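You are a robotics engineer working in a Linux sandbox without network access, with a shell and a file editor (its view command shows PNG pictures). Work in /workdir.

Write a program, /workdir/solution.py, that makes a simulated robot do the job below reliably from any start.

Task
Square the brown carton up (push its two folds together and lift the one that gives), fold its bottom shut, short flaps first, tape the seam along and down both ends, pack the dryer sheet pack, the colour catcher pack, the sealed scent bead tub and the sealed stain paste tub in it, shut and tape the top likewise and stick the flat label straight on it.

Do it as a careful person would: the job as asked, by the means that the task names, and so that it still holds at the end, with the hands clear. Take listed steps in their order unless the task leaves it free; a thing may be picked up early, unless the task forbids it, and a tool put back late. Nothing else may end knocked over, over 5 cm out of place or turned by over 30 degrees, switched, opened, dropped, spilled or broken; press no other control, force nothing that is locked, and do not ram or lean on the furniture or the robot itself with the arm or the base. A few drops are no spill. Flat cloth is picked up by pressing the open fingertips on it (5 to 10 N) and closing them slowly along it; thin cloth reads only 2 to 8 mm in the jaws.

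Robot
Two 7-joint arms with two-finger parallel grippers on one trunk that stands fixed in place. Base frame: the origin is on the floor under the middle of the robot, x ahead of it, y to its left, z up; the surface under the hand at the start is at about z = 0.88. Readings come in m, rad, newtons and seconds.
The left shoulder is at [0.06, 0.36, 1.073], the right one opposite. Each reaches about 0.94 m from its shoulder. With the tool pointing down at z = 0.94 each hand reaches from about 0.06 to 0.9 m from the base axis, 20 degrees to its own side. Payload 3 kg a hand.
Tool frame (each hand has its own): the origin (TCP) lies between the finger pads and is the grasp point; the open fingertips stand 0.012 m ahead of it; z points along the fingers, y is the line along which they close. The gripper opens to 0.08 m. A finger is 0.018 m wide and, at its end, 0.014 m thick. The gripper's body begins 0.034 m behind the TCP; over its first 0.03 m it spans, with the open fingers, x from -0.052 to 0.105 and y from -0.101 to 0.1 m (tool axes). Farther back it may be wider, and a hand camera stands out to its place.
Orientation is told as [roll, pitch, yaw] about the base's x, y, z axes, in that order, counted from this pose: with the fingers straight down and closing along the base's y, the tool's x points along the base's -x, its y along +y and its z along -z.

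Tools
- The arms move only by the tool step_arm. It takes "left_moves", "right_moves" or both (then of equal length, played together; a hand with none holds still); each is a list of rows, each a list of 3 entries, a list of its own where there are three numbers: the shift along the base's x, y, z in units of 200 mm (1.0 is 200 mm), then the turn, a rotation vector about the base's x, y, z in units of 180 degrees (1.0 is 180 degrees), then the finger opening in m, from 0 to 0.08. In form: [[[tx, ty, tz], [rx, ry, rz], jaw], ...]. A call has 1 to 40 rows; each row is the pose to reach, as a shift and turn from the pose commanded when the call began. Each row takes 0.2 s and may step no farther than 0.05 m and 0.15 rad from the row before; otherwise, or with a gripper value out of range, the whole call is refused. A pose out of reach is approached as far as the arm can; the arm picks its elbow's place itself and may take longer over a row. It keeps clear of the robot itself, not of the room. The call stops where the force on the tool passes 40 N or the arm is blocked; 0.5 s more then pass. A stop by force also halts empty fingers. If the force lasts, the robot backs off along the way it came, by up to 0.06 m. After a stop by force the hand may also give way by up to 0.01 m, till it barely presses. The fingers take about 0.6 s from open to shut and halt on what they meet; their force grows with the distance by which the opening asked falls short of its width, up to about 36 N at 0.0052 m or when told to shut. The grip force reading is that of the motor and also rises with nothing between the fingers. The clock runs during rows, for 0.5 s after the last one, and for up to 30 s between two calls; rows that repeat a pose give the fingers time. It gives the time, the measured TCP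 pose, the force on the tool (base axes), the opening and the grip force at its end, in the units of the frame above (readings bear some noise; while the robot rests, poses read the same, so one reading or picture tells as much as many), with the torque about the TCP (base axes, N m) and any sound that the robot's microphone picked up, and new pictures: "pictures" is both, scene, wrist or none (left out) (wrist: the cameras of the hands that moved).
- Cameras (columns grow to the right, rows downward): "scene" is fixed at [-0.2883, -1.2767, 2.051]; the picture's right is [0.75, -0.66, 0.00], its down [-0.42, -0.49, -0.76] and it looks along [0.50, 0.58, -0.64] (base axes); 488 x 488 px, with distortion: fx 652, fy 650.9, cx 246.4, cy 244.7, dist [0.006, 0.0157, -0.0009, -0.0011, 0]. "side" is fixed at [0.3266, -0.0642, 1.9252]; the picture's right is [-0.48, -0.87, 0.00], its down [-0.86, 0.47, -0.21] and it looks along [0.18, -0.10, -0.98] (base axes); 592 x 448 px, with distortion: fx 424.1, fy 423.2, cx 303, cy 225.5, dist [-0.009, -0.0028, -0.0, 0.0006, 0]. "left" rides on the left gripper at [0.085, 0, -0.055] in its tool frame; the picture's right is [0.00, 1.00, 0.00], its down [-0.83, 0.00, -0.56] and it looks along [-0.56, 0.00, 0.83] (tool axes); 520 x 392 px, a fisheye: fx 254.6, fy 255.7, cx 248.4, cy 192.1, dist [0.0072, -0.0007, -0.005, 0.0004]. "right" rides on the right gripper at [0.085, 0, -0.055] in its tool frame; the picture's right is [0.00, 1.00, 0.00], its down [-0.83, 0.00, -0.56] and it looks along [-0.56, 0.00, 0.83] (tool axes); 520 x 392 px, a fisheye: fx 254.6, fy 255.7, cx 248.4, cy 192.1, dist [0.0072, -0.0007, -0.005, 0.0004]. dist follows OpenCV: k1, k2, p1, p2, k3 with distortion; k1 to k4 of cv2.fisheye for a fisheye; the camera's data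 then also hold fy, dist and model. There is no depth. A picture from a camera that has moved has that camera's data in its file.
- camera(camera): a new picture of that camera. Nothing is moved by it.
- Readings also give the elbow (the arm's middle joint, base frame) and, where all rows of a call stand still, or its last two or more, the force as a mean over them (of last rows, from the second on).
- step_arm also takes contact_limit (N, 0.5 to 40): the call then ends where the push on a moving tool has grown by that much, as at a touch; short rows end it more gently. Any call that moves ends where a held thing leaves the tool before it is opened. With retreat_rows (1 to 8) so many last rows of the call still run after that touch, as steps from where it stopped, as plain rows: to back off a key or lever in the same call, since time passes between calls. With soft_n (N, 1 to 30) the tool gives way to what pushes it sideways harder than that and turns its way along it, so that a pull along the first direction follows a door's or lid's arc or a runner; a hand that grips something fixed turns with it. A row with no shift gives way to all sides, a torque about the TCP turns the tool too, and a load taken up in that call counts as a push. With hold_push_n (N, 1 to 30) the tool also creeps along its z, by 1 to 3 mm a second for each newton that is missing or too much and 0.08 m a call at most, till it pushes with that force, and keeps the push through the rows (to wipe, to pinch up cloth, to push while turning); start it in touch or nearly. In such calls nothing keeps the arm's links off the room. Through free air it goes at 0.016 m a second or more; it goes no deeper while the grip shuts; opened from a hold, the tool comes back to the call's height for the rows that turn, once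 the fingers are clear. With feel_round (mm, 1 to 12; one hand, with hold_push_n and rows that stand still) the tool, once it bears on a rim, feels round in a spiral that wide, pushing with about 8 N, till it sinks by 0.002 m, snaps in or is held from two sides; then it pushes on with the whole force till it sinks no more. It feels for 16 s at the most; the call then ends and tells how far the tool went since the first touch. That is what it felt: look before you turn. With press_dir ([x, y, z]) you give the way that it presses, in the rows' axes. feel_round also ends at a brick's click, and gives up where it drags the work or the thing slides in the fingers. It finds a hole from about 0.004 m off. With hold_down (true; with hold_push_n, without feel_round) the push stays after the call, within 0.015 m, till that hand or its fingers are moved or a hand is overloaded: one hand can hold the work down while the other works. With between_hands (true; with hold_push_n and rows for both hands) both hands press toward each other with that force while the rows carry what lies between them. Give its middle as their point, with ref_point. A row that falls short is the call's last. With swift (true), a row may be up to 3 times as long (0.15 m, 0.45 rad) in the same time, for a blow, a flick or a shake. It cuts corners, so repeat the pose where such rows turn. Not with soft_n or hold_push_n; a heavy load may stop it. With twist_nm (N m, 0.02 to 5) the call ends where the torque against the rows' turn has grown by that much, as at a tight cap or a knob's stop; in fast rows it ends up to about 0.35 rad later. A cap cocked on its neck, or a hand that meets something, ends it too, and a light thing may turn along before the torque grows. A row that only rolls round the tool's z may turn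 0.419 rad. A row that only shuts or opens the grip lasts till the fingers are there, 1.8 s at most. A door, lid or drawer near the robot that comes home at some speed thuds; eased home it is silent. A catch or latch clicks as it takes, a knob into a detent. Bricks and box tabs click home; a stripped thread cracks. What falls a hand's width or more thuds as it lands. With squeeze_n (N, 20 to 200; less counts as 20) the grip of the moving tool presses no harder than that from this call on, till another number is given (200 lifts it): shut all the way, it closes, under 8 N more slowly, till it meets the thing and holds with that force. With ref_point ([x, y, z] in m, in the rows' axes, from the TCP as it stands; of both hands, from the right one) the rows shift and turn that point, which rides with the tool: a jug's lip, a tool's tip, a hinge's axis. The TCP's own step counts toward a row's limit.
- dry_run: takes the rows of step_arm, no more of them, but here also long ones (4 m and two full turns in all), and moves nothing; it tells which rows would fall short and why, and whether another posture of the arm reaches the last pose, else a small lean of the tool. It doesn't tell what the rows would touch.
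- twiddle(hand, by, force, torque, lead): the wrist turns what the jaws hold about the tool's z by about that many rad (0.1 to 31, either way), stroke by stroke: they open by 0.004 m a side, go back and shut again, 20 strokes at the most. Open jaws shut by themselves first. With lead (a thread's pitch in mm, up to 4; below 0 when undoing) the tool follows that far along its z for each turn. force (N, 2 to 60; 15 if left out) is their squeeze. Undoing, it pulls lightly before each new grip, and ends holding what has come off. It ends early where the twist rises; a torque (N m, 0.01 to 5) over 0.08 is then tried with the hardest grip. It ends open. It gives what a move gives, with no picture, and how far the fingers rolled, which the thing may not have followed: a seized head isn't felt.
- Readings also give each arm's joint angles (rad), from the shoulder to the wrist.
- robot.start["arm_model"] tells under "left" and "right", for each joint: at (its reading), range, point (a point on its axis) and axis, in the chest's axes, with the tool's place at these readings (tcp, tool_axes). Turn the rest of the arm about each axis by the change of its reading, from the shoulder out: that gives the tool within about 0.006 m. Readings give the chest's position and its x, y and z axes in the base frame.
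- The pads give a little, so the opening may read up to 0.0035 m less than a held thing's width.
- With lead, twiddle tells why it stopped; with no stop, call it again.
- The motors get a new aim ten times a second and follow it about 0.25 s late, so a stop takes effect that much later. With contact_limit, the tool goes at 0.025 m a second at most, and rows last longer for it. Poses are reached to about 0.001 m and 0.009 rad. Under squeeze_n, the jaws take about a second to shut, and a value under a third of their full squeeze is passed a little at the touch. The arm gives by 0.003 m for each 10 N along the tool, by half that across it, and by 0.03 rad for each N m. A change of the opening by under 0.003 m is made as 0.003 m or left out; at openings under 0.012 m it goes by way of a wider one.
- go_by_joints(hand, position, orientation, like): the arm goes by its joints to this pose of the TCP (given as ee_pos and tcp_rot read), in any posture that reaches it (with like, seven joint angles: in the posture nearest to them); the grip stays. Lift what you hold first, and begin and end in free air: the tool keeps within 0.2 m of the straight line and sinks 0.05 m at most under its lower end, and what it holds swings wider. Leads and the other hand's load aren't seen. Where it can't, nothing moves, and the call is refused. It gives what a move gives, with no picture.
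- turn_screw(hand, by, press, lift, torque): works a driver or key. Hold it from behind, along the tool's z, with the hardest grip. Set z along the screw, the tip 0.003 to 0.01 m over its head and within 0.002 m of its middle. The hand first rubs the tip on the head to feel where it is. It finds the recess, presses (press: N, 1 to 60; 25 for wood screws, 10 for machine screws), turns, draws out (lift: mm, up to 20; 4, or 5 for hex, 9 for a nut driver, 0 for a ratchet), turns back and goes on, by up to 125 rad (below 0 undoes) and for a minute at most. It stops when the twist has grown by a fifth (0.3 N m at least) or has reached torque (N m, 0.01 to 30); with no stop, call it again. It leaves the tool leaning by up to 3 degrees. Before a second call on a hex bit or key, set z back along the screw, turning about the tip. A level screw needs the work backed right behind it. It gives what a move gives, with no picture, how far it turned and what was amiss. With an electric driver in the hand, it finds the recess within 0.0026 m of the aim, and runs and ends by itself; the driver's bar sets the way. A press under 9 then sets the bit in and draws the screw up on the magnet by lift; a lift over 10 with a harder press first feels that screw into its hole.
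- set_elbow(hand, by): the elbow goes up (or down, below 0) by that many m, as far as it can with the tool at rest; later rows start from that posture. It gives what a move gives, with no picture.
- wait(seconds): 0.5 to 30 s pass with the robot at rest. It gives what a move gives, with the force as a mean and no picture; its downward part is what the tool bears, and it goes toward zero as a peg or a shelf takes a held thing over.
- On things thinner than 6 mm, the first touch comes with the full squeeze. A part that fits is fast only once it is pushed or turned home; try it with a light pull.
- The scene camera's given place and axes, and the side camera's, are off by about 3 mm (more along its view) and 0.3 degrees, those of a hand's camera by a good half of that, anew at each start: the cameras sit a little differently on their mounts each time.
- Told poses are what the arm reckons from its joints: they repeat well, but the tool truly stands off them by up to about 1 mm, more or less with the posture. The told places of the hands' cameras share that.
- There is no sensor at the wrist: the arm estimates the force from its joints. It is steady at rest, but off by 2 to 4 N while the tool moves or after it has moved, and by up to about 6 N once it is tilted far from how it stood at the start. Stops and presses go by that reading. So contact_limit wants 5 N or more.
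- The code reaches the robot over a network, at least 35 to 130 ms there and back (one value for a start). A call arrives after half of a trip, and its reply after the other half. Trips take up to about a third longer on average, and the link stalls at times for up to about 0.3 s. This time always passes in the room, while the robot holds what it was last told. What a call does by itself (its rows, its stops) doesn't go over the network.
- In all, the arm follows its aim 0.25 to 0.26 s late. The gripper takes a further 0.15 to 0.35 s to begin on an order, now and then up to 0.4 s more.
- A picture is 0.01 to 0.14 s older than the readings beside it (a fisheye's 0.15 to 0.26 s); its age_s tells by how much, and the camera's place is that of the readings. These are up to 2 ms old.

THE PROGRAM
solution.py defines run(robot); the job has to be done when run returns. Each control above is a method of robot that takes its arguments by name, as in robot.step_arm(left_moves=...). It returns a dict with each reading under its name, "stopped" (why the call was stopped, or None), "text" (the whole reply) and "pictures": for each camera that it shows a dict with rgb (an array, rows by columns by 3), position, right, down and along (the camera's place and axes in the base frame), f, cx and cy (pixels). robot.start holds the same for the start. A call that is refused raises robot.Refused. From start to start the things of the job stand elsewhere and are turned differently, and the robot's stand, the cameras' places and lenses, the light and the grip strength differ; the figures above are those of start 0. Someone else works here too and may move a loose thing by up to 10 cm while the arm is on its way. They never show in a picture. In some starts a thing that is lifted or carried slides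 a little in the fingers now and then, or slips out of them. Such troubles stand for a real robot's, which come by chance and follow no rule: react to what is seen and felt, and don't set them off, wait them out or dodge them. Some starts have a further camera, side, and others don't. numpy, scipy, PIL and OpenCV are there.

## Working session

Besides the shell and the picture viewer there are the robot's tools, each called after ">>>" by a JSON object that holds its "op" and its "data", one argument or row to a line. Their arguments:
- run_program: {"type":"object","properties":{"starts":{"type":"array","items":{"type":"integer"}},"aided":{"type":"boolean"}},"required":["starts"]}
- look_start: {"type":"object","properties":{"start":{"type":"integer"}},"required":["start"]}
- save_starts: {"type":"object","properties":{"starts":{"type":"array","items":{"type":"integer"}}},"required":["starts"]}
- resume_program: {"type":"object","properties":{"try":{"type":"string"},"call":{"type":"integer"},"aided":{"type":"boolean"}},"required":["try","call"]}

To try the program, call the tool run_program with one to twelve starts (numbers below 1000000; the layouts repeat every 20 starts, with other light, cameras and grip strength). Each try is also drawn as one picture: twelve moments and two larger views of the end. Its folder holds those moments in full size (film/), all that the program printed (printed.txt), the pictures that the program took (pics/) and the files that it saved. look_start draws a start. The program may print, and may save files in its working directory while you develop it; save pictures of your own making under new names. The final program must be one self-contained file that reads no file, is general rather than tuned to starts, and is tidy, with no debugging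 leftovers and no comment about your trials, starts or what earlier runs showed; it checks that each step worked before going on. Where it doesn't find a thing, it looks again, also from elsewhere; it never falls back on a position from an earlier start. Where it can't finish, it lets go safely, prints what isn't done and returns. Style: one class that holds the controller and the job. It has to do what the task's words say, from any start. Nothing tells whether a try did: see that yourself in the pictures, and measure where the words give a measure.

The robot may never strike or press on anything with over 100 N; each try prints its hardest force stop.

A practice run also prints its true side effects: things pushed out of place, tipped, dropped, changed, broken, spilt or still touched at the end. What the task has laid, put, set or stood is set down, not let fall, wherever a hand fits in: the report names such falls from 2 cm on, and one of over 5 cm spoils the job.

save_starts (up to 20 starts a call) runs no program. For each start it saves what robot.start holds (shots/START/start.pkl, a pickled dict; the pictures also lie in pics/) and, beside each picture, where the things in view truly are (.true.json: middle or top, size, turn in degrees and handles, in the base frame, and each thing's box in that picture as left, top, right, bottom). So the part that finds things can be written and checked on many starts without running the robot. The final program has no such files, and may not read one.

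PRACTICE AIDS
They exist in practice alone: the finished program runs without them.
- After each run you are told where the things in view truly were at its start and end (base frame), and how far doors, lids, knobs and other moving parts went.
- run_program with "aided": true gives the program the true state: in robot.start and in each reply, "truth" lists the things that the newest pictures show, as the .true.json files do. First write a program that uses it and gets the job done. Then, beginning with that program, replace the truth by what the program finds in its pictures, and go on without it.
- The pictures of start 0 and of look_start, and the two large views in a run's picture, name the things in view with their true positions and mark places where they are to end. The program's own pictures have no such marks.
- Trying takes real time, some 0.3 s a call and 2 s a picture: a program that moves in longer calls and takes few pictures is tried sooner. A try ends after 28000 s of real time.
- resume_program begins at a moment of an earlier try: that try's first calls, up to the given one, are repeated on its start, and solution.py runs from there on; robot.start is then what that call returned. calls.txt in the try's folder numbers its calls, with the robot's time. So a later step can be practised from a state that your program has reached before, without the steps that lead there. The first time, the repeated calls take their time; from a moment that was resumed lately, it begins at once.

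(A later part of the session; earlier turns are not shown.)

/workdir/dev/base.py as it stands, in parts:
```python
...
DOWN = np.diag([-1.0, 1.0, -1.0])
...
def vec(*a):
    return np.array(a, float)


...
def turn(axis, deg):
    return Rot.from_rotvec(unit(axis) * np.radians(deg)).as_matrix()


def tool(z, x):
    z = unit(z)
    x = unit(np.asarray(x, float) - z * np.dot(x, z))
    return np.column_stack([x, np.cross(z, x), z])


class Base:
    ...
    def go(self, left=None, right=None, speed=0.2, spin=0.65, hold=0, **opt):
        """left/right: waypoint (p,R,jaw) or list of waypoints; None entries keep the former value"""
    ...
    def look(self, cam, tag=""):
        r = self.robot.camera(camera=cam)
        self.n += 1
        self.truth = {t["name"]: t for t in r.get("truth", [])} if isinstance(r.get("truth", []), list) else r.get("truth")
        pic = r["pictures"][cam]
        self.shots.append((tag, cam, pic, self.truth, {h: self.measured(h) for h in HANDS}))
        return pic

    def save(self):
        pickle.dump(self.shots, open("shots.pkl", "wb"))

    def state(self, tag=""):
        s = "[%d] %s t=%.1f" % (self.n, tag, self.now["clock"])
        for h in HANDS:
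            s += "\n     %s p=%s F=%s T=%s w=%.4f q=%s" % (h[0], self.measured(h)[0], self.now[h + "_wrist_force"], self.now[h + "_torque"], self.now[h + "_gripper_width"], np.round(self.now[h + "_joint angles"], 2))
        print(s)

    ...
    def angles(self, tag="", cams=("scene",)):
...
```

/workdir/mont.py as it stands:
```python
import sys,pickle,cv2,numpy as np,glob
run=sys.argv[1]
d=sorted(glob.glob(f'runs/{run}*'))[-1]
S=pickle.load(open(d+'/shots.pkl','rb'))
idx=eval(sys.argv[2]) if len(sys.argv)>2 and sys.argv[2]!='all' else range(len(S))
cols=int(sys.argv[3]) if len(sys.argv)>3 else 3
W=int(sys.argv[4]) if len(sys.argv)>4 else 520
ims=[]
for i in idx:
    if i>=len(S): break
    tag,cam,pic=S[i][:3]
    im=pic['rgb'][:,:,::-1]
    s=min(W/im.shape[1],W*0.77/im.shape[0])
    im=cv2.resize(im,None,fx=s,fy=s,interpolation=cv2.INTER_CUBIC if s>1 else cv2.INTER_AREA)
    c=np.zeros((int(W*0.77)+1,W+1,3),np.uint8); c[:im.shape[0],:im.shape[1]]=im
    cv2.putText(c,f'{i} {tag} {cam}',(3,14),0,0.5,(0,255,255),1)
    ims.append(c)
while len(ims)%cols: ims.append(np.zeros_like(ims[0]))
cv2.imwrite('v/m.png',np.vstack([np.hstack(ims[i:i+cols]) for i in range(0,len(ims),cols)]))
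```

View /workdir/v/m.png

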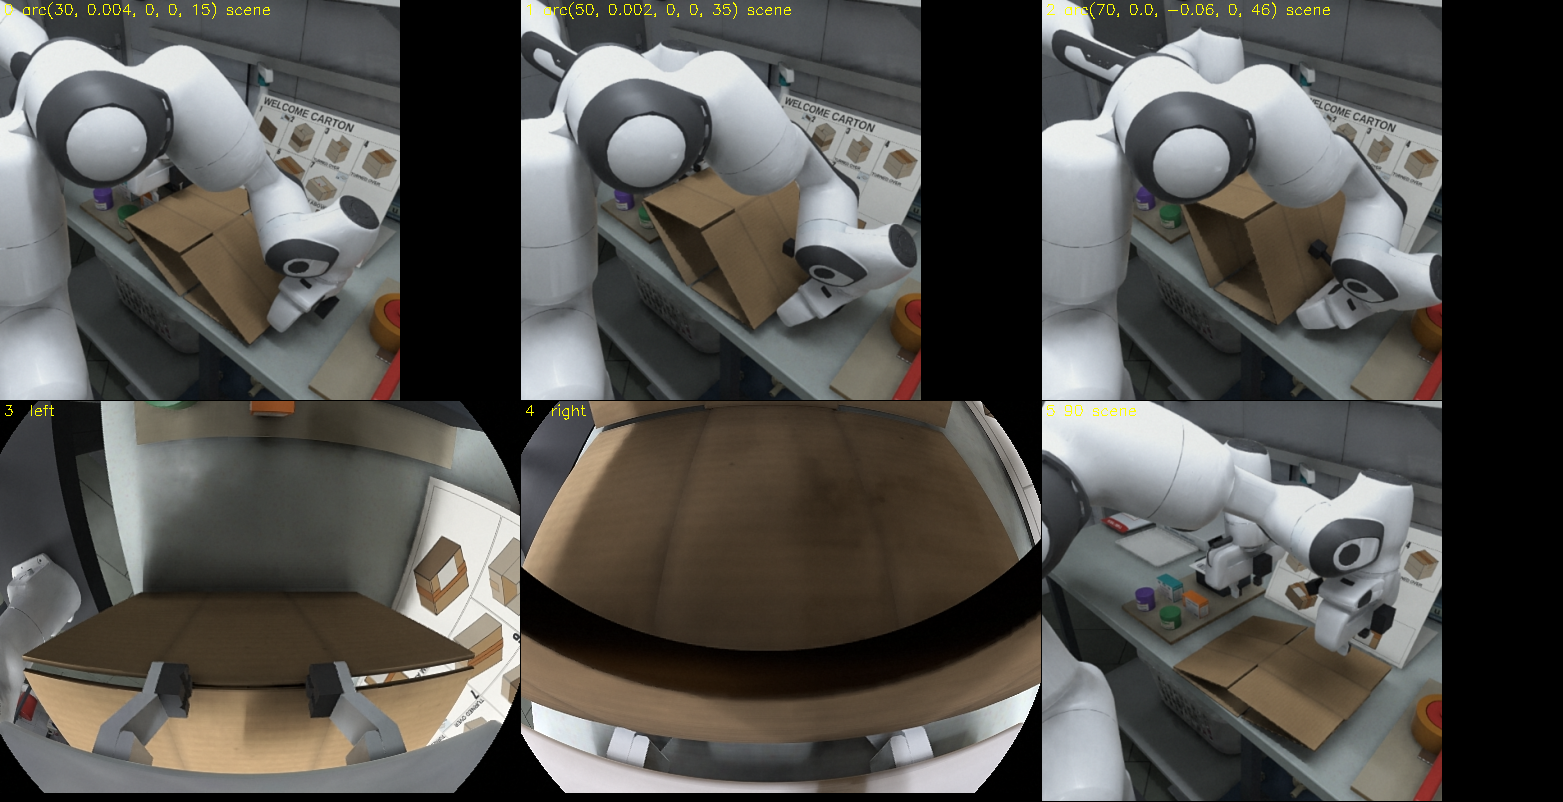

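```bash
cd /workdir
cat > dev/e8.py <<'EOF'

def run(robot):
    c = Base(robot)
    T = {t["name"]: t for t in robot.start["truth"]}
    try:
        c.angles("dragged")
        b = c.truth["brown carton"]
        u = turn(Z, b["yaw"]) @ X; w = np.cross(Z, u)
        O = vec(*b["centre"][:2], 0.88) - 0.105 * u
        t = 0.0035
        def hands(a, press, shift=0.0, tl=0.0, e=0.0045, up=0.0):
            r = np.radians(a)
            o = O + shift * u
            RL = turn(w, -tl) @ tool(-Z, -u)
            # hand points that may meet the left wall
            pts = [RL @ vec(-0.009, 0, 0.012), RL @ vec(-0.009, 0, 0.007), RL @ vec(-0.052, 0, -0.034)]
            zl = 0.002 + max(-(RL @ vec(sx * 0.009, 0, 0.012))[2] for sx in (-1, 1))
            def wall(z):
                zc = t + t * np.cos(r)
                return -t * np.sin(r) + max(0, z - zc) / np.tan(r)
            sl = min(wall(zl + p[2]) - p @ u for p in pts)
            q = o + (0.21 + 0.185 * np.cos(r) + t * np.sin(r)) * u + (t + 0.185 * np.sin(r) - t * np.cos(r)) * Z
            return ((o + (sl + press / 2) * u + (zl + up) * Z, RL, 0.05),
                    (q + (0.009 - press / 2) * u + (0.012 - e + up) * Z, tool(-Z, -u), 0.05))
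        def arc(*ws, **k):
            hs = [hands(*x) for x in ws]
            c.go(left=[h[0] for h in hs], right=[h[1] for h in hs], **k)
            c.angles("arc%s" % (ws[-1],))
        arc((2, -0.016, 0, -10, 0.0045, 0.1), (2, -0.016, 0, -10, 0.0045, 0.02))
        arc((2, -0.016, 0, -10), (2, 0.0, 0, -10), speed=0.03)
        arc((2, 0.016, 0, -10), speed=0.03)
        arc((6, 0.016, 0.002, -8), speed=0.03)
        arc((12, 0.014, 0.004, -6), speed=0.03)
        arc((20, 0.006, 0.01, 0), (30, 0.004, 0.025, 0), (45, 0.003, 0.05, 10), speed=0.06)
        arc((55, 0.002, 0.07, 18), (65, 0.002, 0.085, 22), speed=0.06)
        arc((75, 0.0, 0.09, 22, 0.012), (83, 0.0, 0.09, 22, 0.025), speed=0.06)
        arc((90, 0.0, 0.09, 22, 0.035), speed=0.06)
        c.state("90")
        c.look("left"); c.look("right")
    finally:
        c.save()
EOF
cat dev/base.py dev/e8.py > solution.py; python3 - <<'EOF'
import json,glob
for s in range(20):
    th={}
    for f in glob.glob(f'/workdir/shots/{s}/pics/*.true.json'):
        for t in json.load(open(f))['things']: th[t['name']]=t
    b=th.get('supplies work board',{}).get('centre')
    g=th.get('red tape gun',{})
    print(s, [round(b[0]-.615,3),round(b[1]-.02,3)] if b else None, [round(g['centre'][0]-b[0]+.615,3),round(g['centre'][1]-b[1]+.02,3),g['yaw']] if g else None, th['brown carton']['size'], end=' | ')
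EOF
```

```text
0 [0.0, 0.0] None [0.21, 0.091, 0.004] | 1 [-0.1, 0.05] None [0.21, 0.091, 0.004] | 2 [-0.05, 0.0] [0.599, -0.65, 0.0] [0.21, 0.091, 0.004] | 3 [0.013, 0.151] None [0.21, 0.091, 0.004] | 4 None None [0.21, 0.091, 0.004] | 5 [0.0, 0.05] None [0.21, 0.091, 0.004] | 6 [-0.05, 0.15] None [0.21, 0.091, 0.004] | 7 [-0.1, 0.15] None [0.21, 0.091, 0.004] | 8 [0.05, 0.15] None [0.21, 0.091, 0.004] | 9 [0.067, 0.154] None [0.21, 0.091, 0.004] | 10 [-0.05, 0.05] None [0.21, 0.091, 0.004] | 11 [-0.05, 0.0] None [0.21, 0.091, 0.004] | 12 [-0.007, 0.153] None [0.21, 0.091, 0.004] | 13 [-0.059, 0.103] None [0.21, 0.091, 0.004] | 14 [0.0, 0.2] None [0.21, 0.091, 0.004] | 15 None None [0.21, 0.091, 0.004] | 16 [0.0, 0.0] None [0.21, 0.091, 0.004] | 17 [0.0, 0.15] None [0.21, 0.091, 0.004] | 18 [-0.1, 0.15] None [0.21, 0.091, 0.004] | 19 [-0.1, 0.15] None [0.21, 0.091, 0.004] | 
```

>>> {"op": "resume_program", "data": {
  "try": "015_start11",
  "call": 5,
  "aided": true
}}

```text
start 11: the program ran to its end; ended at 25 s after 21 calls; force stops 1, the hardest at 40 N; side effects: welcome right is still touched; welcome left is still touched; picture: runs/017_start11/film.png
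truly, at the start (base frame, m): brown carton middle [0.553, -0.233, 0.882], turned -89.0 degrees; dryer sheet pack middle [0.52, 0.075, 0.917], turned -90.0 degrees; brown carton inside top [0.513, -0.234, 0.976], turned -89.0 degrees; colour catcher pack middle [0.52, -0.035, 0.915], turned -90.0 degrees; sealed scent bead tub middle [0.44, 0.075, 0.916], turned -90.0 degrees; sealed stain paste tub middle [0.44, -0.035, 0.912], turned -90.0 degrees; flat label middle [0.64, 0.02, 0.967], turned -90.0 degrees; label feeder middle [0.666, 0.02, 0.929], turned -90.0 degrees; supplies work board middle [0.565, 0.02, 0.886], turned -90.0 degrees; brown carton back bottom flap middle [0.464, -0.42, 0.892], turned to 0.0 degrees (shut 90.0, open 0.0); brown carton back wall middle [0.557, -0.418, 0.892], turned to 178.0 degrees (shut 90.0, open 0.0); brown carton right bottom flap middle [0.469, -0.433, 0.885], turned to -0.0 degrees (shut 90.0, open 0.0); brown carton right wall middle [0.557, -0.431, 0.885], turned to 2.0 degrees (shut 90.0, open 0.0); brown carton back top flap middle [0.65, -0.416, 0.892], turned to 0.0 degrees (shut 90.0, open 0.0); brown carton right top flap middle [0.646, -0.429, 0.885], turned to -0.0 degrees (shut 90.0, open 0.0); brown carton front bottom flap middle [0.46, -0.235, 0.882], turned to 0.0 degrees (shut 90.0, open 0.0)
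truly, at the end (base frame, m): brown carton middle [0.502, -0.304, 0.882], turned -90.0 degrees; dryer sheet pack middle [0.52, 0.075, 0.917], turned -90.0 degrees; brown carton inside top [0.462, -0.305, 0.976], turned -90.0 degrees; colour catcher pack middle [0.524, -0.011, 0.915], turned -95.0 degrees; sealed scent bead tub middle [0.44, 0.075, 0.916], turned -90.0 degrees; sealed stain paste tub middle [0.44, -0.035, 0.912], turned -90.0 degrees; flat label middle [0.64, 0.02, 0.967], turned -90.0 degrees; brown carton left wall middle [0.501, -0.205, 0.976], turned to 85.5 degrees (shut 90.0, open 0.0); brown carton right wall middle [0.502, -0.418, 0.976], turned to 85.5 degrees (shut 90.0, open 0.0); brown carton back wall middle [0.502, -0.319, 1.07], turned to 94.5 degrees (shut 90.0, open 0.0); brown carton left top flap middle [0.59, -0.204, 0.976], turned to 0.0 degrees (shut 90.0, open 0.0); brown carton left bottom flap middle [0.412, -0.205, 0.976], turned to 0.0 degrees (shut 90.0, open 0.0); brown carton right bottom flap middle [0.414, -0.419, 0.976], turned to -0.0 degrees (shut 90.0, open 0.0); brown carton right top flap middle [0.591, -0.418, 0.976], turned to -0.0 degrees (shut 90.0, open 0.0); brown carton back bottom flap middle [0.409, -0.319, 1.07], turned to 0.1 degrees (shut 90.0, open 0.0); brown carton back top flap middle [0.594, -0.318, 1.07], turned to 0.1 degrees (shut 90.0, open 0.0)
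truly, parts that move: brown carton back bottom flap turns from 90 (shut) to 0 (open) degrees: 0 at the start, 0 to 0.1 on the way, 0.1 at the end; brown carton back wall turns from 90 (shut) to 0 (open) degrees: 178 at the start, 94.5 to 178 on the way, 94.5 at the end; brown carton right bottom flap turns from 90 (shut) to 0 (open) degrees: -0 at the start, -0 to -0 on the way, -0 at the end; brown carton right wall turns from 90 (shut) to 0 (open) degrees: 2 at the start, 2 to 85.5 on the way, 85.5 at the end; brown carton back top flap turns from 90 (shut) to 0 (open) degrees: 0 at the start, 0 to 0.1 on the way, 0.1 at the end; brown carton right top flap turns from 90 (shut) to 0 (open) degrees: -0 at the start, -0 to -0 on the way, -0 at the end; brown carton front bottom flap turns from 90 (shut) to 0 (open) degrees: 0 at the start, 0 to 0.1 on the way, 0.1 at the end; brown carton left wall turns from 90 (shut) to 0 (open) degrees: 2 at the start, 2 to 85.5 on the way, 85.5 at the end
, 'lw': 2.0, 'rw': 2.0, 'bBf': 0.0, 'btf': 0.0, 'fBf': 0.0, 'lBf': 0.0, 'rBf': -0.0, 'ftf': 0.0} F [-0.8, -0.2, 0.6] [0.0, -0.5, 1.5]
[3] arc(2, -0.016, 0, -10, 0.0045, 0.02) [0.502, -0.227, 0.882] -90.0 0 {'lw': 2.0, 'bw': 178.0, 'ltf': 0.0, 'lBf': 0.0, 'rBf': -0.0, 'bBf': 0.0, 'btf': 0.0, 'ftf': 0.0} F [-1.1, 0.6, 0.6] [0.5, -0.6, -1.5]
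[5] arc(2, 0.0, 0, -10) [0.502, -0.227, 0.882] -90.0 0 {'lw': 2.0, 'bw': 178.0, 'ltf': 0.0, 'lBf': 0.0, 'rBf': -0.0, 'ftf': 0.0, 'fBf': 0.0, 'bBf': 0.0, 'btf': 0.0} F [-1.1, 1.5, 1.0] [0.9, -1.8, -0.6]
[7] arc(2, 0.016, 0, -10) [0.504, -0.227, 0.882] -90.0 0 {'lw': 2.0, 'bw': 178.0, 'ltf': 0.0, 'lBf': 0.0, 'rBf': -0.0, 'ftf': 0.0, 'bBf': 0.0, 'fBf': 0.0, 'btf': 0.0} F [-4.3, 19.5, 5.4] [1.0, -20.6, -1.3]
[9] arc(6, 0.016, 0.002, -8) [0.504, -0.228, 0.885] -90.0 2 {'lw': 2.1, 'bw': 177.9, 'ltf': 0.0, 'lBf': 0.0, 'rBf': -0.0, 'ftf': 0.0, 'fBf': 0.0, 'bBf': 0.0, 'btf': 0.0} F [-1.4, 19.9, 4.7] [-1.1, -19.9, -0.7]
[11] arc(12, 0.014, 0.004, -6) [0.504, -0.23, 0.882] -90.0 0 {'lw': 11.4, 'bw': 168.6, 'ltf': -0.0, 'lBf': -0.0, 'rBf': -0.0, 'ftf': 0.0, 'bBf': -0.0, 'fBf': 0.0, 'btf': -0.0} F [0.6, 16.8, 3.5] [0.7, -16.2, 2.0]
[13] arc(45, 0.003, 0.05, 10) [0.503, -0.273, 0.888] -90.0 3 {'lw': 45.9, 'bw': 134.1, 'ltf': -0.0, 'lBf': 0.0, 'rBf': -0.0, 'bBf': 0.0, 'btf': 0.0, 'ftf': 0.0, 'fBf': 0.1} F [-0.7, 9.6, 12.9] [-0.1, -3.9, -0.5]
   [14] stopped in row 4 (left hand): the force on the tool passed its limit at 40 N (the readings are from after the stop); the commanded pose is now the measured one
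[15] arc(65, 0.002, 0.085, 22) [0.504, -0.306, 0.894] -90.0 6 {'lw': 67.2, 'bw': 112.8, 'ltf': 0.0, 'lBf': 0.0, 'rBf': -0.0, 'bBf': 0.0, 'btf': 0.0, 'ftf': 0.0, 'fBf': 0.1} F [-1.6, 1.0, 0.7] [0.1, -2.4, -1.4]
[17] arc(83, 0.0, 0.09, 22, 0.025) [0.502, -0.305, 0.882] -90.0 0 {'lw': 78.6, 'rw': 78.6, 'bw': 101.4, 'ltf': 0.0, 'lBf': 0.0, 'rBf': -0.0, 'rtf': -0.0, 'bBf': 0.1, 'btf': 0.1} F [1.2, 3.2, 2.7] [0.8, -7.1, 9.4]
   SHORT right 0.01625084613181726
[19] arc(90, 0.0, 0.09, 22, 0.035) [0.502, -0.304, 0.882] -90.0 0 {'lw': 85.5, 'rw': 85.5, 'bw': 94.5, 'ltf': 0.0, 'lBf': 0.0, 'rBf': -0.0, 'rtf': -0.0, 'bBf': 0.1, 'btf': 0.1} F [0.8, 4.3, 1.9] [-3.2, -8.7, 30.3]
[19] 90 t=24.8
     l p=[ 0.5021 -0.1736  0.8986] F=[0.8, 4.3, 1.9] T=[-0.31, 0.04, 0.0] w=0.0499 q=[ 0.42  0.59  0.46  1.89  0.1   0.41 -0.88]
     r p=[ 0.5022 -0.4367  1.0616] F=[-3.2, -8.7, 30.3] T=[0.52, 0.96, 0.06] w=0.0506 q=[-0.24 -0.28  0.06  2.4   0.02  1.04  1.38]
```

```bash
cd /workdir && python3 mont.py 017 "[6,7,8,9,10,11]" 3 520
```

```text
(no output)
```

View /workdir/v/m.png

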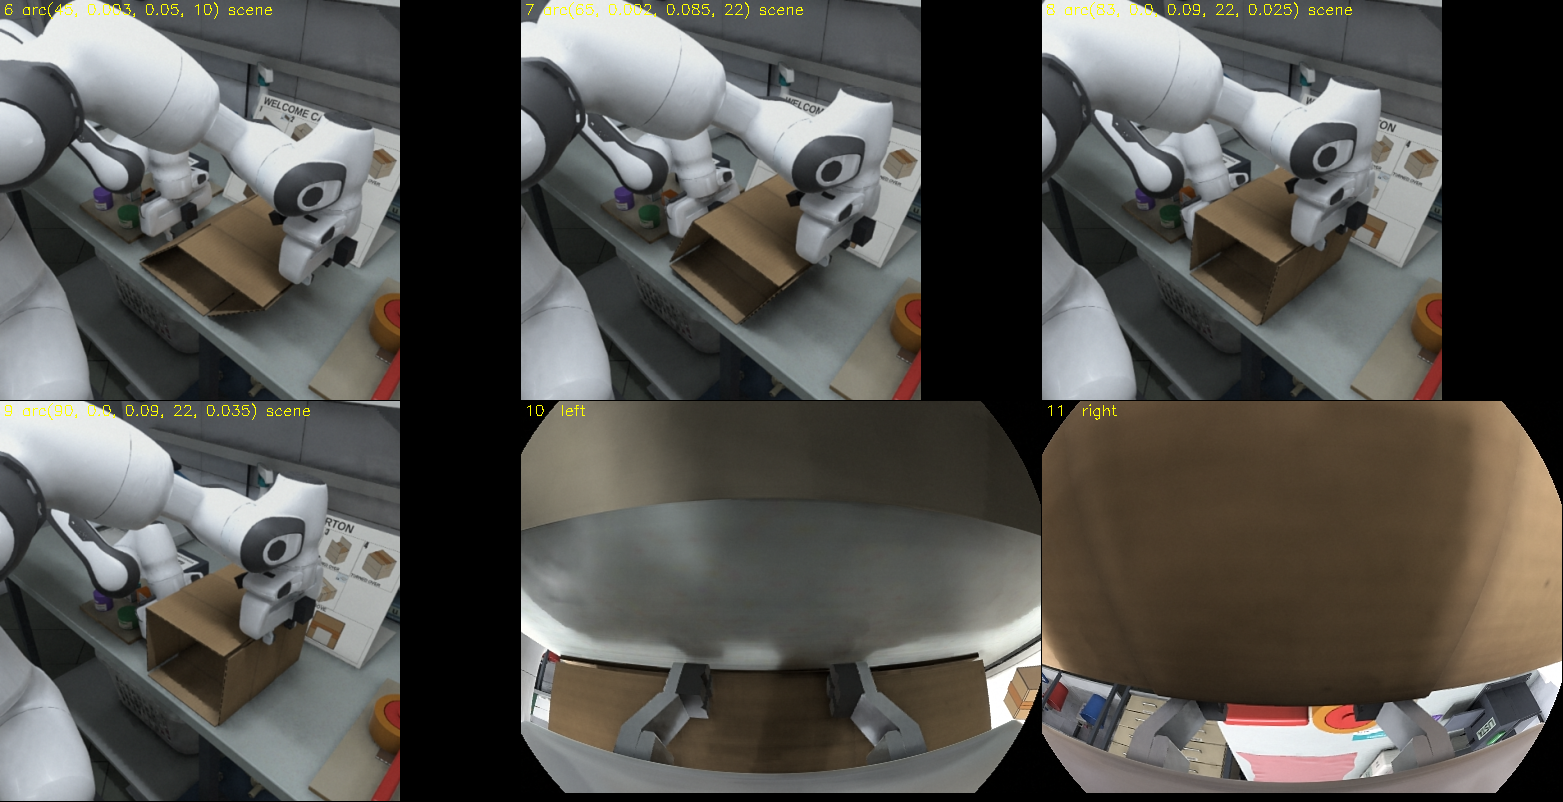

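```bash
cd /workdir && cat > dev/e9.py <<'EOF'

def run(robot):
    c = Base(robot)
    c.jaw = {"left": 0.05, "right": 0.05}
    try:
        u = -Y; w = X; t = 0.0035
        O = vec(0.502, -0.304, 0.88) - 0.105 * u
        pr = c.aim["right"][0]; pl = c.aim["left"][0]
        c.go(right=(pr + 0.005 * Z,), speed=0.02)
        c.angles("ease")
        def top(a, dz=0.0):
            r = np.radians(a)
            return (O + (0.04 + 0.185 * np.cos(r)) * u + (2 * t + 0.185 * np.sin(r) + 0.013 + dz) * Z, turn(w, -15) @ tool(-Z, -u))
        c.go(left=[(pl + vec(0, 0.02, 0.05),), (pl + vec(0, 0.02, 0.23),), top(86, 0.03)])
        c.angles("left up")
        c.go(left=top(86, -0.004), speed=0.03)
        c.angles("left press")
        c.go(right=[(pr + vec(0, -0.02, 0.03),), (pr + vec(0, -0.1, 0.06),)])
        c.angles("right off")
        a = 86
        for a1 in (90, 100, 110, 120):
            c.go(left=[top(x, -0.003) for x in np.linspace(a, a1, 4)[1:]], speed=0.04, hold=3); a = a1
            c.angles("to %d" % a1)
        for a1 in (110, 100, 90):
            c.go(left=[top(x, -0.003) for x in np.linspace(a, a1, 4)[1:]], speed=0.04, hold=3); a = a1
            c.angles("to %d" % a1)
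        c.go(right=[(pr + vec(0, -0.06, 0.0),)])
        c.go(left=top(90, 0.02), speed=0.04, hold=3)
        c.angles("free")
    finally:
        c.save()
EOF
cat dev/base.py dev/e9.py > solution.py; tail -3 runs/017_start11/calls.txt | cut -c1-150
```

```text
24 24.9 s camera
25 25.0 s camera
26 25.1 s camera
```

>>> {"op": "resume_program", "data": {
  "try": "017_start11",
  "call": 26,
  "aided": true
}}

```text
start 11: the program ran to its end; ended at 52 s after 25 calls; force stops 1, the hardest at 40 N; side effects: welcome right is still touched; picture: runs/018_start11/film.png
truly, at the start (base frame, m): brown carton middle [0.553, -0.233, 0.882], turned -89.0 degrees; dryer sheet pack middle [0.52, 0.075, 0.917], turned -90.0 degrees; brown carton inside top [0.513, -0.234, 0.976], turned -89.0 degrees; colour catcher pack middle [0.52, -0.035, 0.915], turned -90.0 degrees; sealed scent bead tub middle [0.44, 0.075, 0.916], turned -90.0 degrees; sealed stain paste tub middle [0.44, -0.035, 0.912], turned -90.0 degrees; flat label middle [0.64, 0.02, 0.967], turned -90.0 degrees; label feeder middle [0.666, 0.02, 0.929], turned -90.0 degrees; supplies work board middle [0.565, 0.02, 0.886], turned -90.0 degrees; brown carton back bottom flap middle [0.464, -0.42, 0.892], turned to 0.0 degrees (shut 90.0, open 0.0); brown carton back wall middle [0.557, -0.418, 0.892], turned to 178.0 degrees (shut 90.0, open 0.0); brown carton right bottom flap middle [0.469, -0.433, 0.885], turned to -0.0 degrees (shut 90.0, open 0.0); brown carton right wall middle [0.557, -0.431, 0.885], turned to 2.0 degrees (shut 90.0, open 0.0); brown carton back top flap middle [0.65, -0.416, 0.892], turned to 0.0 degrees (shut 90.0, open 0.0); brown carton right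 top flap middle [0.646, -0.429, 0.885], turned to -0.0 degrees (shut 90.0, open 0.0); brown carton front bottom flap middle [0.46, -0.235, 0.882], turned to 0.0 degrees (shut 90.0, open 0.0)
truly, at the end (base frame, m): brown carton middle [0.503, -0.313, 0.882], turned -89.0 degrees; dryer sheet pack middle [0.52, 0.075, 0.917], turned -90.0 degrees; brown carton inside top [0.464, -0.314, 0.976], turned -89.0 degrees; colour catcher pack middle [0.523, -0.007, 0.915], turned -98.0 degrees; sealed scent bead tub middle [0.44, 0.075, 0.916], turned -90.0 degrees; sealed stain paste tub middle [0.44, -0.035, 0.912], turned -90.0 degrees; flat label middle [0.64, 0.02, 0.967], turned -90.0 degrees; brown carton right wall middle [0.505, -0.453, 0.97], turned to 69.2 degrees (shut 90.0, open 0.0); brown carton back wall middle [0.504, -0.379, 1.058], turned to 110.8 degrees (shut 90.0, open 0.0); brown carton right bottom flap middle [0.417, -0.454, 0.969], turned to -0.0 degrees (shut 90.0, open 0.0); brown carton left wall middle [0.502, -0.239, 0.971], turned to 69.2 degrees (shut 90.0, open 0.0); brown carton right top flap middle [0.594, -0.451, 0.969], turned to -0.0 degrees (shut 90.0, open 0.0); brown carton back bottom flap middle [0.412, -0.38, 1.058], turned to 0.1 degrees (shut 90.0, open 0.0); brown carton back top flap middle [0.597, -0.377, 1.058], turned to 0.1 degrees (shut 90.0, open 0.0); brown carton left bottom flap middle [0.414, -0.24, 0.971], turned to 0.0 degrees (shut 90.0, open 0.0); brown carton left top flap middle [0.591, -0.238, 0.971], turned to 0.0 degrees (shut 90.0, open 0.0)
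truly, parts that move: brown carton back bottom flap turns from 90 (shut) to 0 (open) degrees: 0 at the start, 0 to 0.1 on the way, 0.1 at the end; brown carton back wall turns from 90 (shut) to 0 (open) degrees: 178 at the start, 57.7 to 178 on the way, 110.8 at the end; brown carton right bottom flap turns from 90 (shut) to 0 (open) degrees: -0 at the start, -0 to -0 on the way, -0 at the end; brown carton right wall turns from 90 (shut) to 0 (open) degrees: 2 at the start, 2 to 122.3 on the way, 69.2 at the end; brown carton back top flap turns from 90 (shut) to 0 (open) degrees: 0 at the start, 0 to 0.1 on the way, 0.1 at the end; brown carton right top flap turns from 90 (shut) to 0 (open) degrees: -0 at the start, -0 to -0 on the way, -0 at the end; brown carton front bottom flap turns from 90 (shut) to 0 (open) degrees: 0 at the start, 0 to 0 on the way, 0 at the end; brown carton left wall turns from 90 (shut) to 0 (open) degrees: 2 at the start, 2 to 122.3 on the way, 69.2 at the end
[2] ease [0.502, -0.304, 0.882] -90.0 0 {'lw': 85.5, 'rw': 85.5, 'bw': 94.5, 'ltf': 0.0, 'lBf': 0.0, 'rBf': -0.0, 'rtf': -0.0, 'bBf': 0.1, 'btf': 0.1} F [-0.4, 5.0, 1.8] [-3.5, -7.8, 21.8]
[4] left up [0.502, -0.304, 0.882] -90.0 0 {'bw': 94.3, 'rw': 85.7, 'btf': 0.1, 'bBf': 0.1, 'rBf': -0.0, 'rtf': -0.0, 'lw': 85.7, 'ltf': 0.0, 'lBf': 0.0} F [-0.5, 0.7, 0.5] [-1.0, -3.8, 22.9]
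[6] left press [0.502, -0.304, 0.882] -90.0 0 {'bw': 94.2, 'rw': 85.8, 'btf': 0.1, 'bBf': 0.1, 'lw': 85.8, 'rBf': -0.0, 'rtf': -0.0, 'ltf': 0.0, 'lBf': 0.0} F [-0.5, -0.1, 12.0] [-0.4, -4.3, 21.9]
   SHORT right 0.015845819637999203
[8] right off [0.502, -0.304, 0.882] -89.0 0 {'bw': 94.5, 'btf': 0.1, 'bBf': 0.1, 'lw': 85.5, 'ltf': 0.0, 'lBf': 0.0, 'rw': 85.5, 'rBf': -0.0, 'rtf': -0.0} F [0.0, -0.9, 11.4] [1.5, -2.2, -1.4]
[10] to 90 [0.502, -0.304, 0.882] -89.0 0 {'bw': 90.5, 'btf': 0.1, 'bBf': 0.1, 'lw': 89.5, 'ltf': 0.0, 'lBf': 0.0, 'rw': 89.5, 'rBf': -0.0, 'rtf': -0.0} F [-1.1, -1.9, 9.0] [1.8, -1.6, -1.2]
[12] to 100 [0.502, -0.304, 0.882] -90.0 0 {'bw': 80.4, 'lw': 99.6, 'btf': 0.1, 'bBf': 0.1, 'ltf': 0.0, 'lBf': 0.0, 'rw': 99.6, 'rBf': -0.0, 'rtf': -0.0} F [-2.6, -1.1, 9.1] [1.8, -1.5, -1.2]
[14] to 110 [0.502, -0.304, 0.882] -90.0 0 {'bw': 70.1, 'lw': 110.0, 'btf': 0.1, 'bBf': 0.1, 'ltf': 0.0, 'lBf': 0.0, 'rw': 110.0, 'rBf': -0.0, 'rtf': -0.0} F [-2.4, -0.3, 9.2] [1.8, -1.1, -0.6]
[16] to 120 [0.503, -0.311, 0.882] -89.0 0 {'bw': 57.7, 'lw': 122.3, 'btf': 0.1, 'bBf': 0.1, 'ltf': 0.0, 'lBf': 0.0, 'rw': 122.3, 'rBf': -0.0, 'rtf': -0.0} F [0.7, 0.0, 2.8] [1.1, -1.1, -1.0]
[18] to 110 [0.503, -0.313, 0.882] -89.0 0 {'bw': 67.1, 'lw': 112.9, 'btf': 0.1, 'bBf': 0.1, 'ltf': 0.0, 'lBf': 0.0, 'rw': 112.9, 'rBf': -0.0, 'rtf': -0.0} F [-0.1, 2.6, 3.6] [0.1, -1.5, -1.2]
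[20] to 100 [0.503, -0.314, 0.882] -89.0 0 {'bw': 77.3, 'lw': 102.7, 'btf': 0.1, 'bBf': 0.1, 'ltf': 0.0, 'lBf': 0.0, 'rw': 102.7, 'rBf': -0.0, 'rtf': -0.0} F [-0.8, 2.9, 7.2] [0.2, -1.4, -0.8]
[22] to 90 [0.503, -0.314, 0.882] -89.0 0 {'bw': 87.4, 'bBf': 0.1, 'btf': 0.1, 'lw': 92.6, 'lBf': 0.0, 'ltf': 0.0, 'rw': 92.6, 'rBf': -0.0, 'rtf': -0.0} F [1.0, 0.7, 7.6] [0.3, -1.3, -0.9]
[25] free [0.503, -0.313, 0.882] -89.0 0 {'rw': 69.2, 'bw': 110.8, 'rBf': -0.0, 'lw': 69.2, 'rtf': -0.0, 'bBf': 0.1, 'btf': 0.1, 'lBf': 0.0, 'ltf': 0.0} F [-1.0, -0.6, -0.9] [-0.7, -2.6, 0.0]
```

```bash
cd /workdir && cat > dev/e10.py <<'EOF'

def run(robot):
    c = Base(robot)
    c.jaw = {"left": 0.05, "right": 0.05}
    try:
        pr = c.aim["right"][0]; pl = c.aim["left"][0]
        c.go(left=(pl + vec(0, 0.1, 0.05),))
        for k in range(1, 7):
            c.go(right=(pr + k * vec(0, -0.02, -0.018),), speed=0.03, hold=5)
            c.angles("rel")
    finally:
        c.save()
EOF
cat dev/base.py dev/e10.py > solution.py; tail -1 runs/018_start11/calls.txt | cut -c1-150
```

```text
51 52.3 s camera
```

>>> {"op": "resume_program", "data": {
  "try": "018_start11",
  "call": 51,
  "aided": true
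}}

```text
start 11: the program ran to its end; ended at 70 s after 13 calls; force stops 0; side effects: none; picture: runs/019_start11/film.png
truly, at the start (base frame, m): brown carton middle [0.553, -0.233, 0.882], turned -89.0 degrees; dryer sheet pack middle [0.52, 0.075, 0.917], turned -90.0 degrees; brown carton inside top [0.513, -0.234, 0.976], turned -89.0 degrees; colour catcher pack middle [0.52, -0.035, 0.915], turned -90.0 degrees; sealed scent bead tub middle [0.44, 0.075, 0.916], turned -90.0 degrees; sealed stain paste tub middle [0.44, -0.035, 0.912], turned -90.0 degrees; flat label middle [0.64, 0.02, 0.967], turned -90.0 degrees; label feeder middle [0.666, 0.02, 0.929], turned -90.0 degrees; supplies work board middle [0.565, 0.02, 0.886], turned -90.0 degrees; brown carton back bottom flap middle [0.464, -0.42, 0.892], turned to 0.0 degrees (shut 90.0, open 0.0); brown carton back wall middle [0.557, -0.418, 0.892], turned to 178.0 degrees (shut 90.0, open 0.0); brown carton right bottom flap middle [0.469, -0.433, 0.885], turned to -0.0 degrees (shut 90.0, open 0.0); brown carton right wall middle [0.557, -0.431, 0.885], turned to 2.0 degrees (shut 90.0, open 0.0); brown carton back top flap middle [0.65, -0.416, 0.892], turned to 0.0 degrees (shut 90.0, open 0.0); brown carton right top flap middle [0.646, -0.429, 0.885], turned to -0.0 degrees (shut 90.0, open 0.0); brown carton front bottom flap middle [0.46, -0.235, 0.882], turned to 0.0 degrees (shut 90.0, open 0.0)
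truly, at the end (base frame, m): brown carton middle [0.504, -0.309, 0.882], turned -90.0 degrees; dryer sheet pack middle [0.52, 0.075, 0.917], turned -90.0 degrees; brown carton inside top [0.464, -0.31, 0.976], turned -90.0 degrees; colour catcher pack middle [0.523, -0.007, 0.915], turned -98.0 degrees; sealed scent bead tub middle [0.44, 0.075, 0.916], turned -90.0 degrees; sealed stain paste tub middle [0.44, -0.035, 0.912], turned -90.0 degrees; flat label middle [0.64, 0.02, 0.967], turned -90.0 degrees; red tape gun middle [0.549, -0.68, 0.921], turned 4.0 degrees; tape gun work board middle [0.556, -0.68, 0.886], turned -86.0 degrees; brown carton right wall middle [0.504, -0.488, 0.94], turned to 38.4 degrees (shut 90.0, open 0.0); brown carton right bottom flap middle [0.416, -0.488, 0.94], turned to -0.0 degrees (shut 90.0, open 0.0); brown carton right top flap middle [0.593, -0.488, 0.94], turned to -0.0 degrees (shut 90.0, open 0.0); brown carton back wall middle [0.504, -0.454, 1.001], turned to 141.6 degrees (shut 90.0, open 0.0); brown carton back bottom flap middle [0.412, -0.455, 1.0], turned to 0.1 degrees (shut 90.0, open 0.0); brown carton back top flap middle [0.597, -0.454, 1.0], turned to 0.1 degrees (shut 90.0, open 0.0); brown carton left wall middle [0.503, -0.276, 0.943], turned to 38.4 degrees (shut 90.0, open 0.0)
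truly, parts that move: brown carton back bottom flap turns from 90 (shut) to 0 (open) degrees: 0 at the start, 0 to 0.1 on the way, 0.1 at the end; brown carton back wall turns from 90 (shut) to 0 (open) degrees: 178 at the start, 57.7 to 178 on the way, 141.6 at the end; brown carton right bottom flap turns from 90 (shut) to 0 (open) degrees: -0 at the start, -0 to -0 on the way, -0 at the end; brown carton right wall turns from 90 (shut) to 0 (open) degrees: 2 at the start, 2 to 122.3 on the way, 38.4 at the end; brown carton back top flap turns from 90 (shut) to 0 (open) degrees: 0 at the start, 0 to 0.1 on the way, 0.1 at the end; brown carton right top flap turns from 90 (shut) to 0 (open) degrees: -0 at the start, -0 to -0 on the way, -0 at the end; brown carton front bottom flap turns from 90 (shut) to 0 (open) degrees: 0 at the start, 0 to 0.1 on the way, 0.1 at the end; brown carton left wall turns from 90 (shut) to 0 (open) degrees: 85.5 at the start, 38.4 to 122.3 on the way, 38.4 at the end
[3] rel [0.503, -0.313, 0.882] -90.0 0 {'bw': 117.9, 'rBf': -0.0, 'rtf': -0.0, 'bBf': 0.1, 'btf': 0.1, 'lw': 62.1, 'lBf': 0.0, 'ltf': 0.0} F [-1.5, -0.2, 0.3] [0.0, -2.1, -1.1]
[5] rel [0.504, -0.31, 0.882] -90.0 0 {'bw': 126.3, 'rBf': -0.0, 'rtf': -0.0, 'bBf': 0.1, 'btf': 0.1, 'lw': 53.7, 'lBf': 0.0, 'ltf': 0.0} F [-1.3, -0.1, 0.2] [-0.7, -0.8, 0.1]
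[7] rel [0.504, -0.31, 0.882] -90.0 0 {'rBf': -0.0, 'rtf': -0.0, 'bw': 128.0, 'bBf': 0.1, 'btf': 0.1, 'lw': 52.0, 'lBf': 0.0, 'ltf': 0.0} F [-1.2, -0.1, 0.0] [0.0, -3.5, -0.3]
[9] rel [0.504, -0.31, 0.882] -90.0 0 {'rw': 52.0, 'rBf': -0.0, 'rtf': -0.0, 'bw': 128.0, 'bBf': 0.1, 'btf': 0.1, 'lw': 52.0, 'lBf': 0.0} F [-1.0, -0.2, 0.6] [-0.5, -1.2, 0.9]
[11] rel [0.504, -0.309, 0.882] -90.0 0 {'rw': 46.1, 'rBf': -0.0, 'rtf': -0.0, 'bw': 133.9, 'bBf': 0.1, 'btf': 0.1, 'lw': 46.1, 'lBf': 0.0} F [-0.8, -0.2, 0.4] [-0.7, -0.6, -0.7]
[13] rel [0.504, -0.309, 0.882] -90.0 0 {'rw': 38.4, 'rBf': -0.0, 'rtf': -0.0, 'bw': 141.6, 'bBf': 0.1, 'btf': 0.1, 'lw': 38.4} F [-1.1, 0.4, 0.6] [-0.8, -1.8, -1.2]
```

```bash
cd /workdir && cat > dev/e10.py <<'EOF'

def run(robot):
    c = Base(robot)
    c.jaw = {"left": 0.05, "right": 0.05}
    try:
        pr = c.aim["right"][0]; pl = c.aim["left"][0]
        for k in range(4):
            c.now = robot.wait(seconds=30); print(c.now["left_mean force"] if "left_mean force" in c.now else c.now["left_wrist_force"])
        c.go(left=(pl + vec(0, 0, 0.025),), speed=0.03, hold=5)
        c.angles("free")
        c.go(left=(pl + vec(0, 0.1, 0.07),))
        for k in range(1, 8):
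            c.go(right=(pr + k * vec(0, -0.02, -0.018),), speed=0.03, hold=5)
            if k in (1, 5, 6, 7): c.angles("rel")
    finally:
        c.save()
EOF
cat dev/base.py dev/e10.py > solution.py; tail -4 runs/018_start11/calls.txt | cut -c1-150
```

```text
48 49.4 s camera
49 50.4 s step_arm
50 52.2 s step_arm
51 52.3 s camera
```

>>> {"op": "resume_program", "data": {
  "try": "018_start11",
  "call": 49,
  "aided": true
}}

```text
start 11: the program ran to its end; ended at 195 s after 18 calls; force stops 0; side effects: welcome tape is still touched; welcome back is still touched; picture: runs/020_start11/film.png
truly, at the start (base frame, m): brown carton middle [0.553, -0.233, 0.882], turned -89.0 degrees; dryer sheet pack middle [0.52, 0.075, 0.917], turned -90.0 degrees; brown carton inside top [0.513, -0.234, 0.976], turned -89.0 degrees; colour catcher pack middle [0.52, -0.035, 0.915], turned -90.0 degrees; sealed scent bead tub middle [0.44, 0.075, 0.916], turned -90.0 degrees; sealed stain paste tub middle [0.44, -0.035, 0.912], turned -90.0 degrees; flat label middle [0.64, 0.02, 0.967], turned -90.0 degrees; label feeder middle [0.666, 0.02, 0.929], turned -90.0 degrees; supplies work board middle [0.565, 0.02, 0.886], turned -90.0 degrees; brown carton back bottom flap middle [0.464, -0.42, 0.892], turned to 0.0 degrees (shut 90.0, open 0.0); brown carton back wall middle [0.557, -0.418, 0.892], turned to 178.0 degrees (shut 90.0, open 0.0); brown carton right bottom flap middle [0.469, -0.433, 0.885], turned to -0.0 degrees (shut 90.0, open 0.0); brown carton right wall middle [0.557, -0.431, 0.885], turned to 2.0 degrees (shut 90.0, open 0.0); brown carton back top flap middle [0.65, -0.416, 0.892], turned to 0.0 degrees (shut 90.0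, open 0.0); brown carton right top flap middle [0.646, -0.429, 0.885], turned to -0.0 degrees (shut 90.0, open 0.0); brown carton front bottom flap middle [0.46, -0.235, 0.882], turned to 0.0 degrees (shut 90.0, open 0.0)
truly, at the end (base frame, m): brown carton middle [0.503, -0.309, 0.882], turned -90.0 degrees; dryer sheet pack middle [0.52, 0.075, 0.917], turned -90.0 degrees; brown carton inside top [0.464, -0.31, 0.976], turned -90.0 degrees; colour catcher pack middle [0.523, -0.007, 0.915], turned -98.0 degrees; sealed scent bead tub middle [0.44, 0.075, 0.916], turned -90.0 degrees; sealed stain paste tub middle [0.44, -0.035, 0.912], turned -90.0 degrees; flat label middle [0.64, 0.02, 0.967], turned -90.0 degrees; red tape gun middle [0.551, -0.683, 0.921], turned 4.0 degrees; tape gun work board middle [0.556, -0.68, 0.886], turned -86.0 degrees; brown carton right wall middle [0.504, -0.493, 0.933], turned to 33.1 degrees (shut 90.0, open 0.0); brown carton right bottom flap middle [0.415, -0.493, 0.933], turned to -0.0 degrees (shut 90.0, open 0.0); brown carton right top flap middle [0.593, -0.493, 0.933], turned to -0.0 degrees (shut 90.0, open 0.0); brown carton back wall middle [0.504, -0.464, 0.987], turned to 146.9 degrees (shut 90.0, open 0.0); brown carton back bottom flap middle [0.411, -0.465, 0.987], turned to 0.1 degrees (shut 90.0, open 0.0); brown carton back top flap middle [0.596, -0.464, 0.987], turned to 0.1 degrees (shut 90.0, open 0.0); brown carton left wall middle [0.503, -0.281, 0.936], turned to 33.1 degrees (shut 90.0, open 0.0)
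truly, parts that move: brown carton back bottom flap turns from 90 (shut) to 0 (open) degrees: 0 at the start, 0 to 0.1 on the way, 0.1 at the end; brown carton back wall turns from 90 (shut) to 0 (open) degrees: 178 at the start, 57.7 to 178 on the way, 146.9 at the end; brown carton right bottom flap turns from 90 (shut) to 0 (open) degrees: -0 at the start, -0 to -0 on the way, -0 at the end; brown carton right wall turns from 90 (shut) to 0 (open) degrees: 2 at the start, 2 to 122.3 on the way, 33.1 at the end; brown carton back top flap turns from 90 (shut) to 0 (open) degrees: 0 at the start, 0 to 0.1 on the way, 0.1 at the end; brown carton right top flap turns from 90 (shut) to 0 (open) degrees: -0 at the start, -0 to -0 on the way, -0 at the end; brown carton front bottom flap turns from 90 (shut) to 0 (open) degrees: 0 at the start, 0 to 0.1 on the way, 0.1 at the end; brown carton left wall turns from 90 (shut) to 0 (open) degrees: 85.5 at the start, 33.1 to 122.3 on the way, 33.1 at the end
[0.4, 0.77, 7.46]
[-0.07, 0.71, 7.43]
[-0.35, 0.71, 7.45]
[-0.57, 0.69, 7.43]
[2] free [0.503, -0.313, 0.882] -89.0 0 {'rw': 69.2, 'bw': 110.8, 'rBf': -0.0, 'lw': 69.2, 'rtf': -0.0, 'bBf': 0.1, 'btf': 0.1, 'lBf': 0.0, 'ltf': 0.0} F [-1.6, -0.2, -0.9] [0.7, -4.0, -0.9]
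[5] rel [0.503, -0.313, 0.882] -90.0 0 {'bw': 117.7, 'rBf': -0.0, 'rtf': -0.0, 'bBf': 0.1, 'btf': 0.1, 'lw': 62.3, 'ltf': 0.0, 'lBf': 0.0} F [-0.8, -0.3, 0.5] [1.0, -1.6, -0.3]
[10] rel [0.503, -0.309, 0.882] -90.0 0 {'rw': 46.0, 'rBf': -0.0, 'rtf': -0.0, 'bw': 134.0, 'bBf': 0.1, 'btf': 0.1, 'lw': 46.0, 'lBf': 0.0} F [-1.0, 0.0, 0.1] [0.2, 0.9, -2.6]
[12] rel [0.503, -0.309, 0.882] -90.0 0 {'rw': 38.5, 'rBf': -0.0, 'rtf': -0.0, 'bw': 141.5, 'bBf': 0.1, 'btf': 0.1, 'lw': 38.5} F [-1.0, 0.3, 0.0] [-0.2, -0.7, -0.9]
[14] rel [0.503, -0.309, 0.882] -90.0 0 {'rw': 33.1, 'rBf': -0.0, 'rtf': -0.0, 'bw': 146.9, 'bBf': 0.1, 'btf': 0.1, 'lw': 33.1} F [-0.9, 0.1, 0.0] [-2.6, 6.1, 8.9]
```

```bash
cd /workdir
cat > dev/e10.py <<'EOF'

def run(robot):
    c = Base(robot)
    c.jaw = {"left": 0.05, "right": 0.05}
    try:
        hinge = vec(0.505 - 0.0455, -0.419, 0.88 + 0.112)
        def P(ang, r, yaw=0.0):
            a = np.radians(ang)
            R = turn(Z, -yaw) @ tool(Y, -X)
            face = hinge + r * vec(-np.cos(a), np.sin(a), 0) + 0.0035 * vec(-np.sin(a), -np.cos(a), 0)
            return (face - R @ vec(-0.009, 0, 0.012), R, 0.03)
        c.go(right=[(vec(0.42, -0.52, 1.12), DOWN), (vec(0.42, -0.47, 1.0), tool(Y, -X)), P(-15, 0.04)])
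        c.state("ready")
        a = -15
        for a1, r, yaw in ((45, 0.035, 0), (0, 0.035, 0), (88, 0.035, 0), (20, 0.035, 0), (105, 0.033, 17), (30, 0.035, 0)):
            c.go(right=[P(x, r, yaw * max(0, x) / 105) for x in np.linspace(a, a1, 6)[1:]], speed=0.05, hold=4); a = a1
            c.angles("flap %d" % a1)
        c.look("right")
        pl = c.aim["left"][0]
        c.go(left=(pl + 0.03 * Z,), speed=0.03, hold=10)
        c.angles("free")
    finally:
        c.save()
EOF
cat dev/base.py dev/e10.py > solution.py
```

```text
(no output)
```

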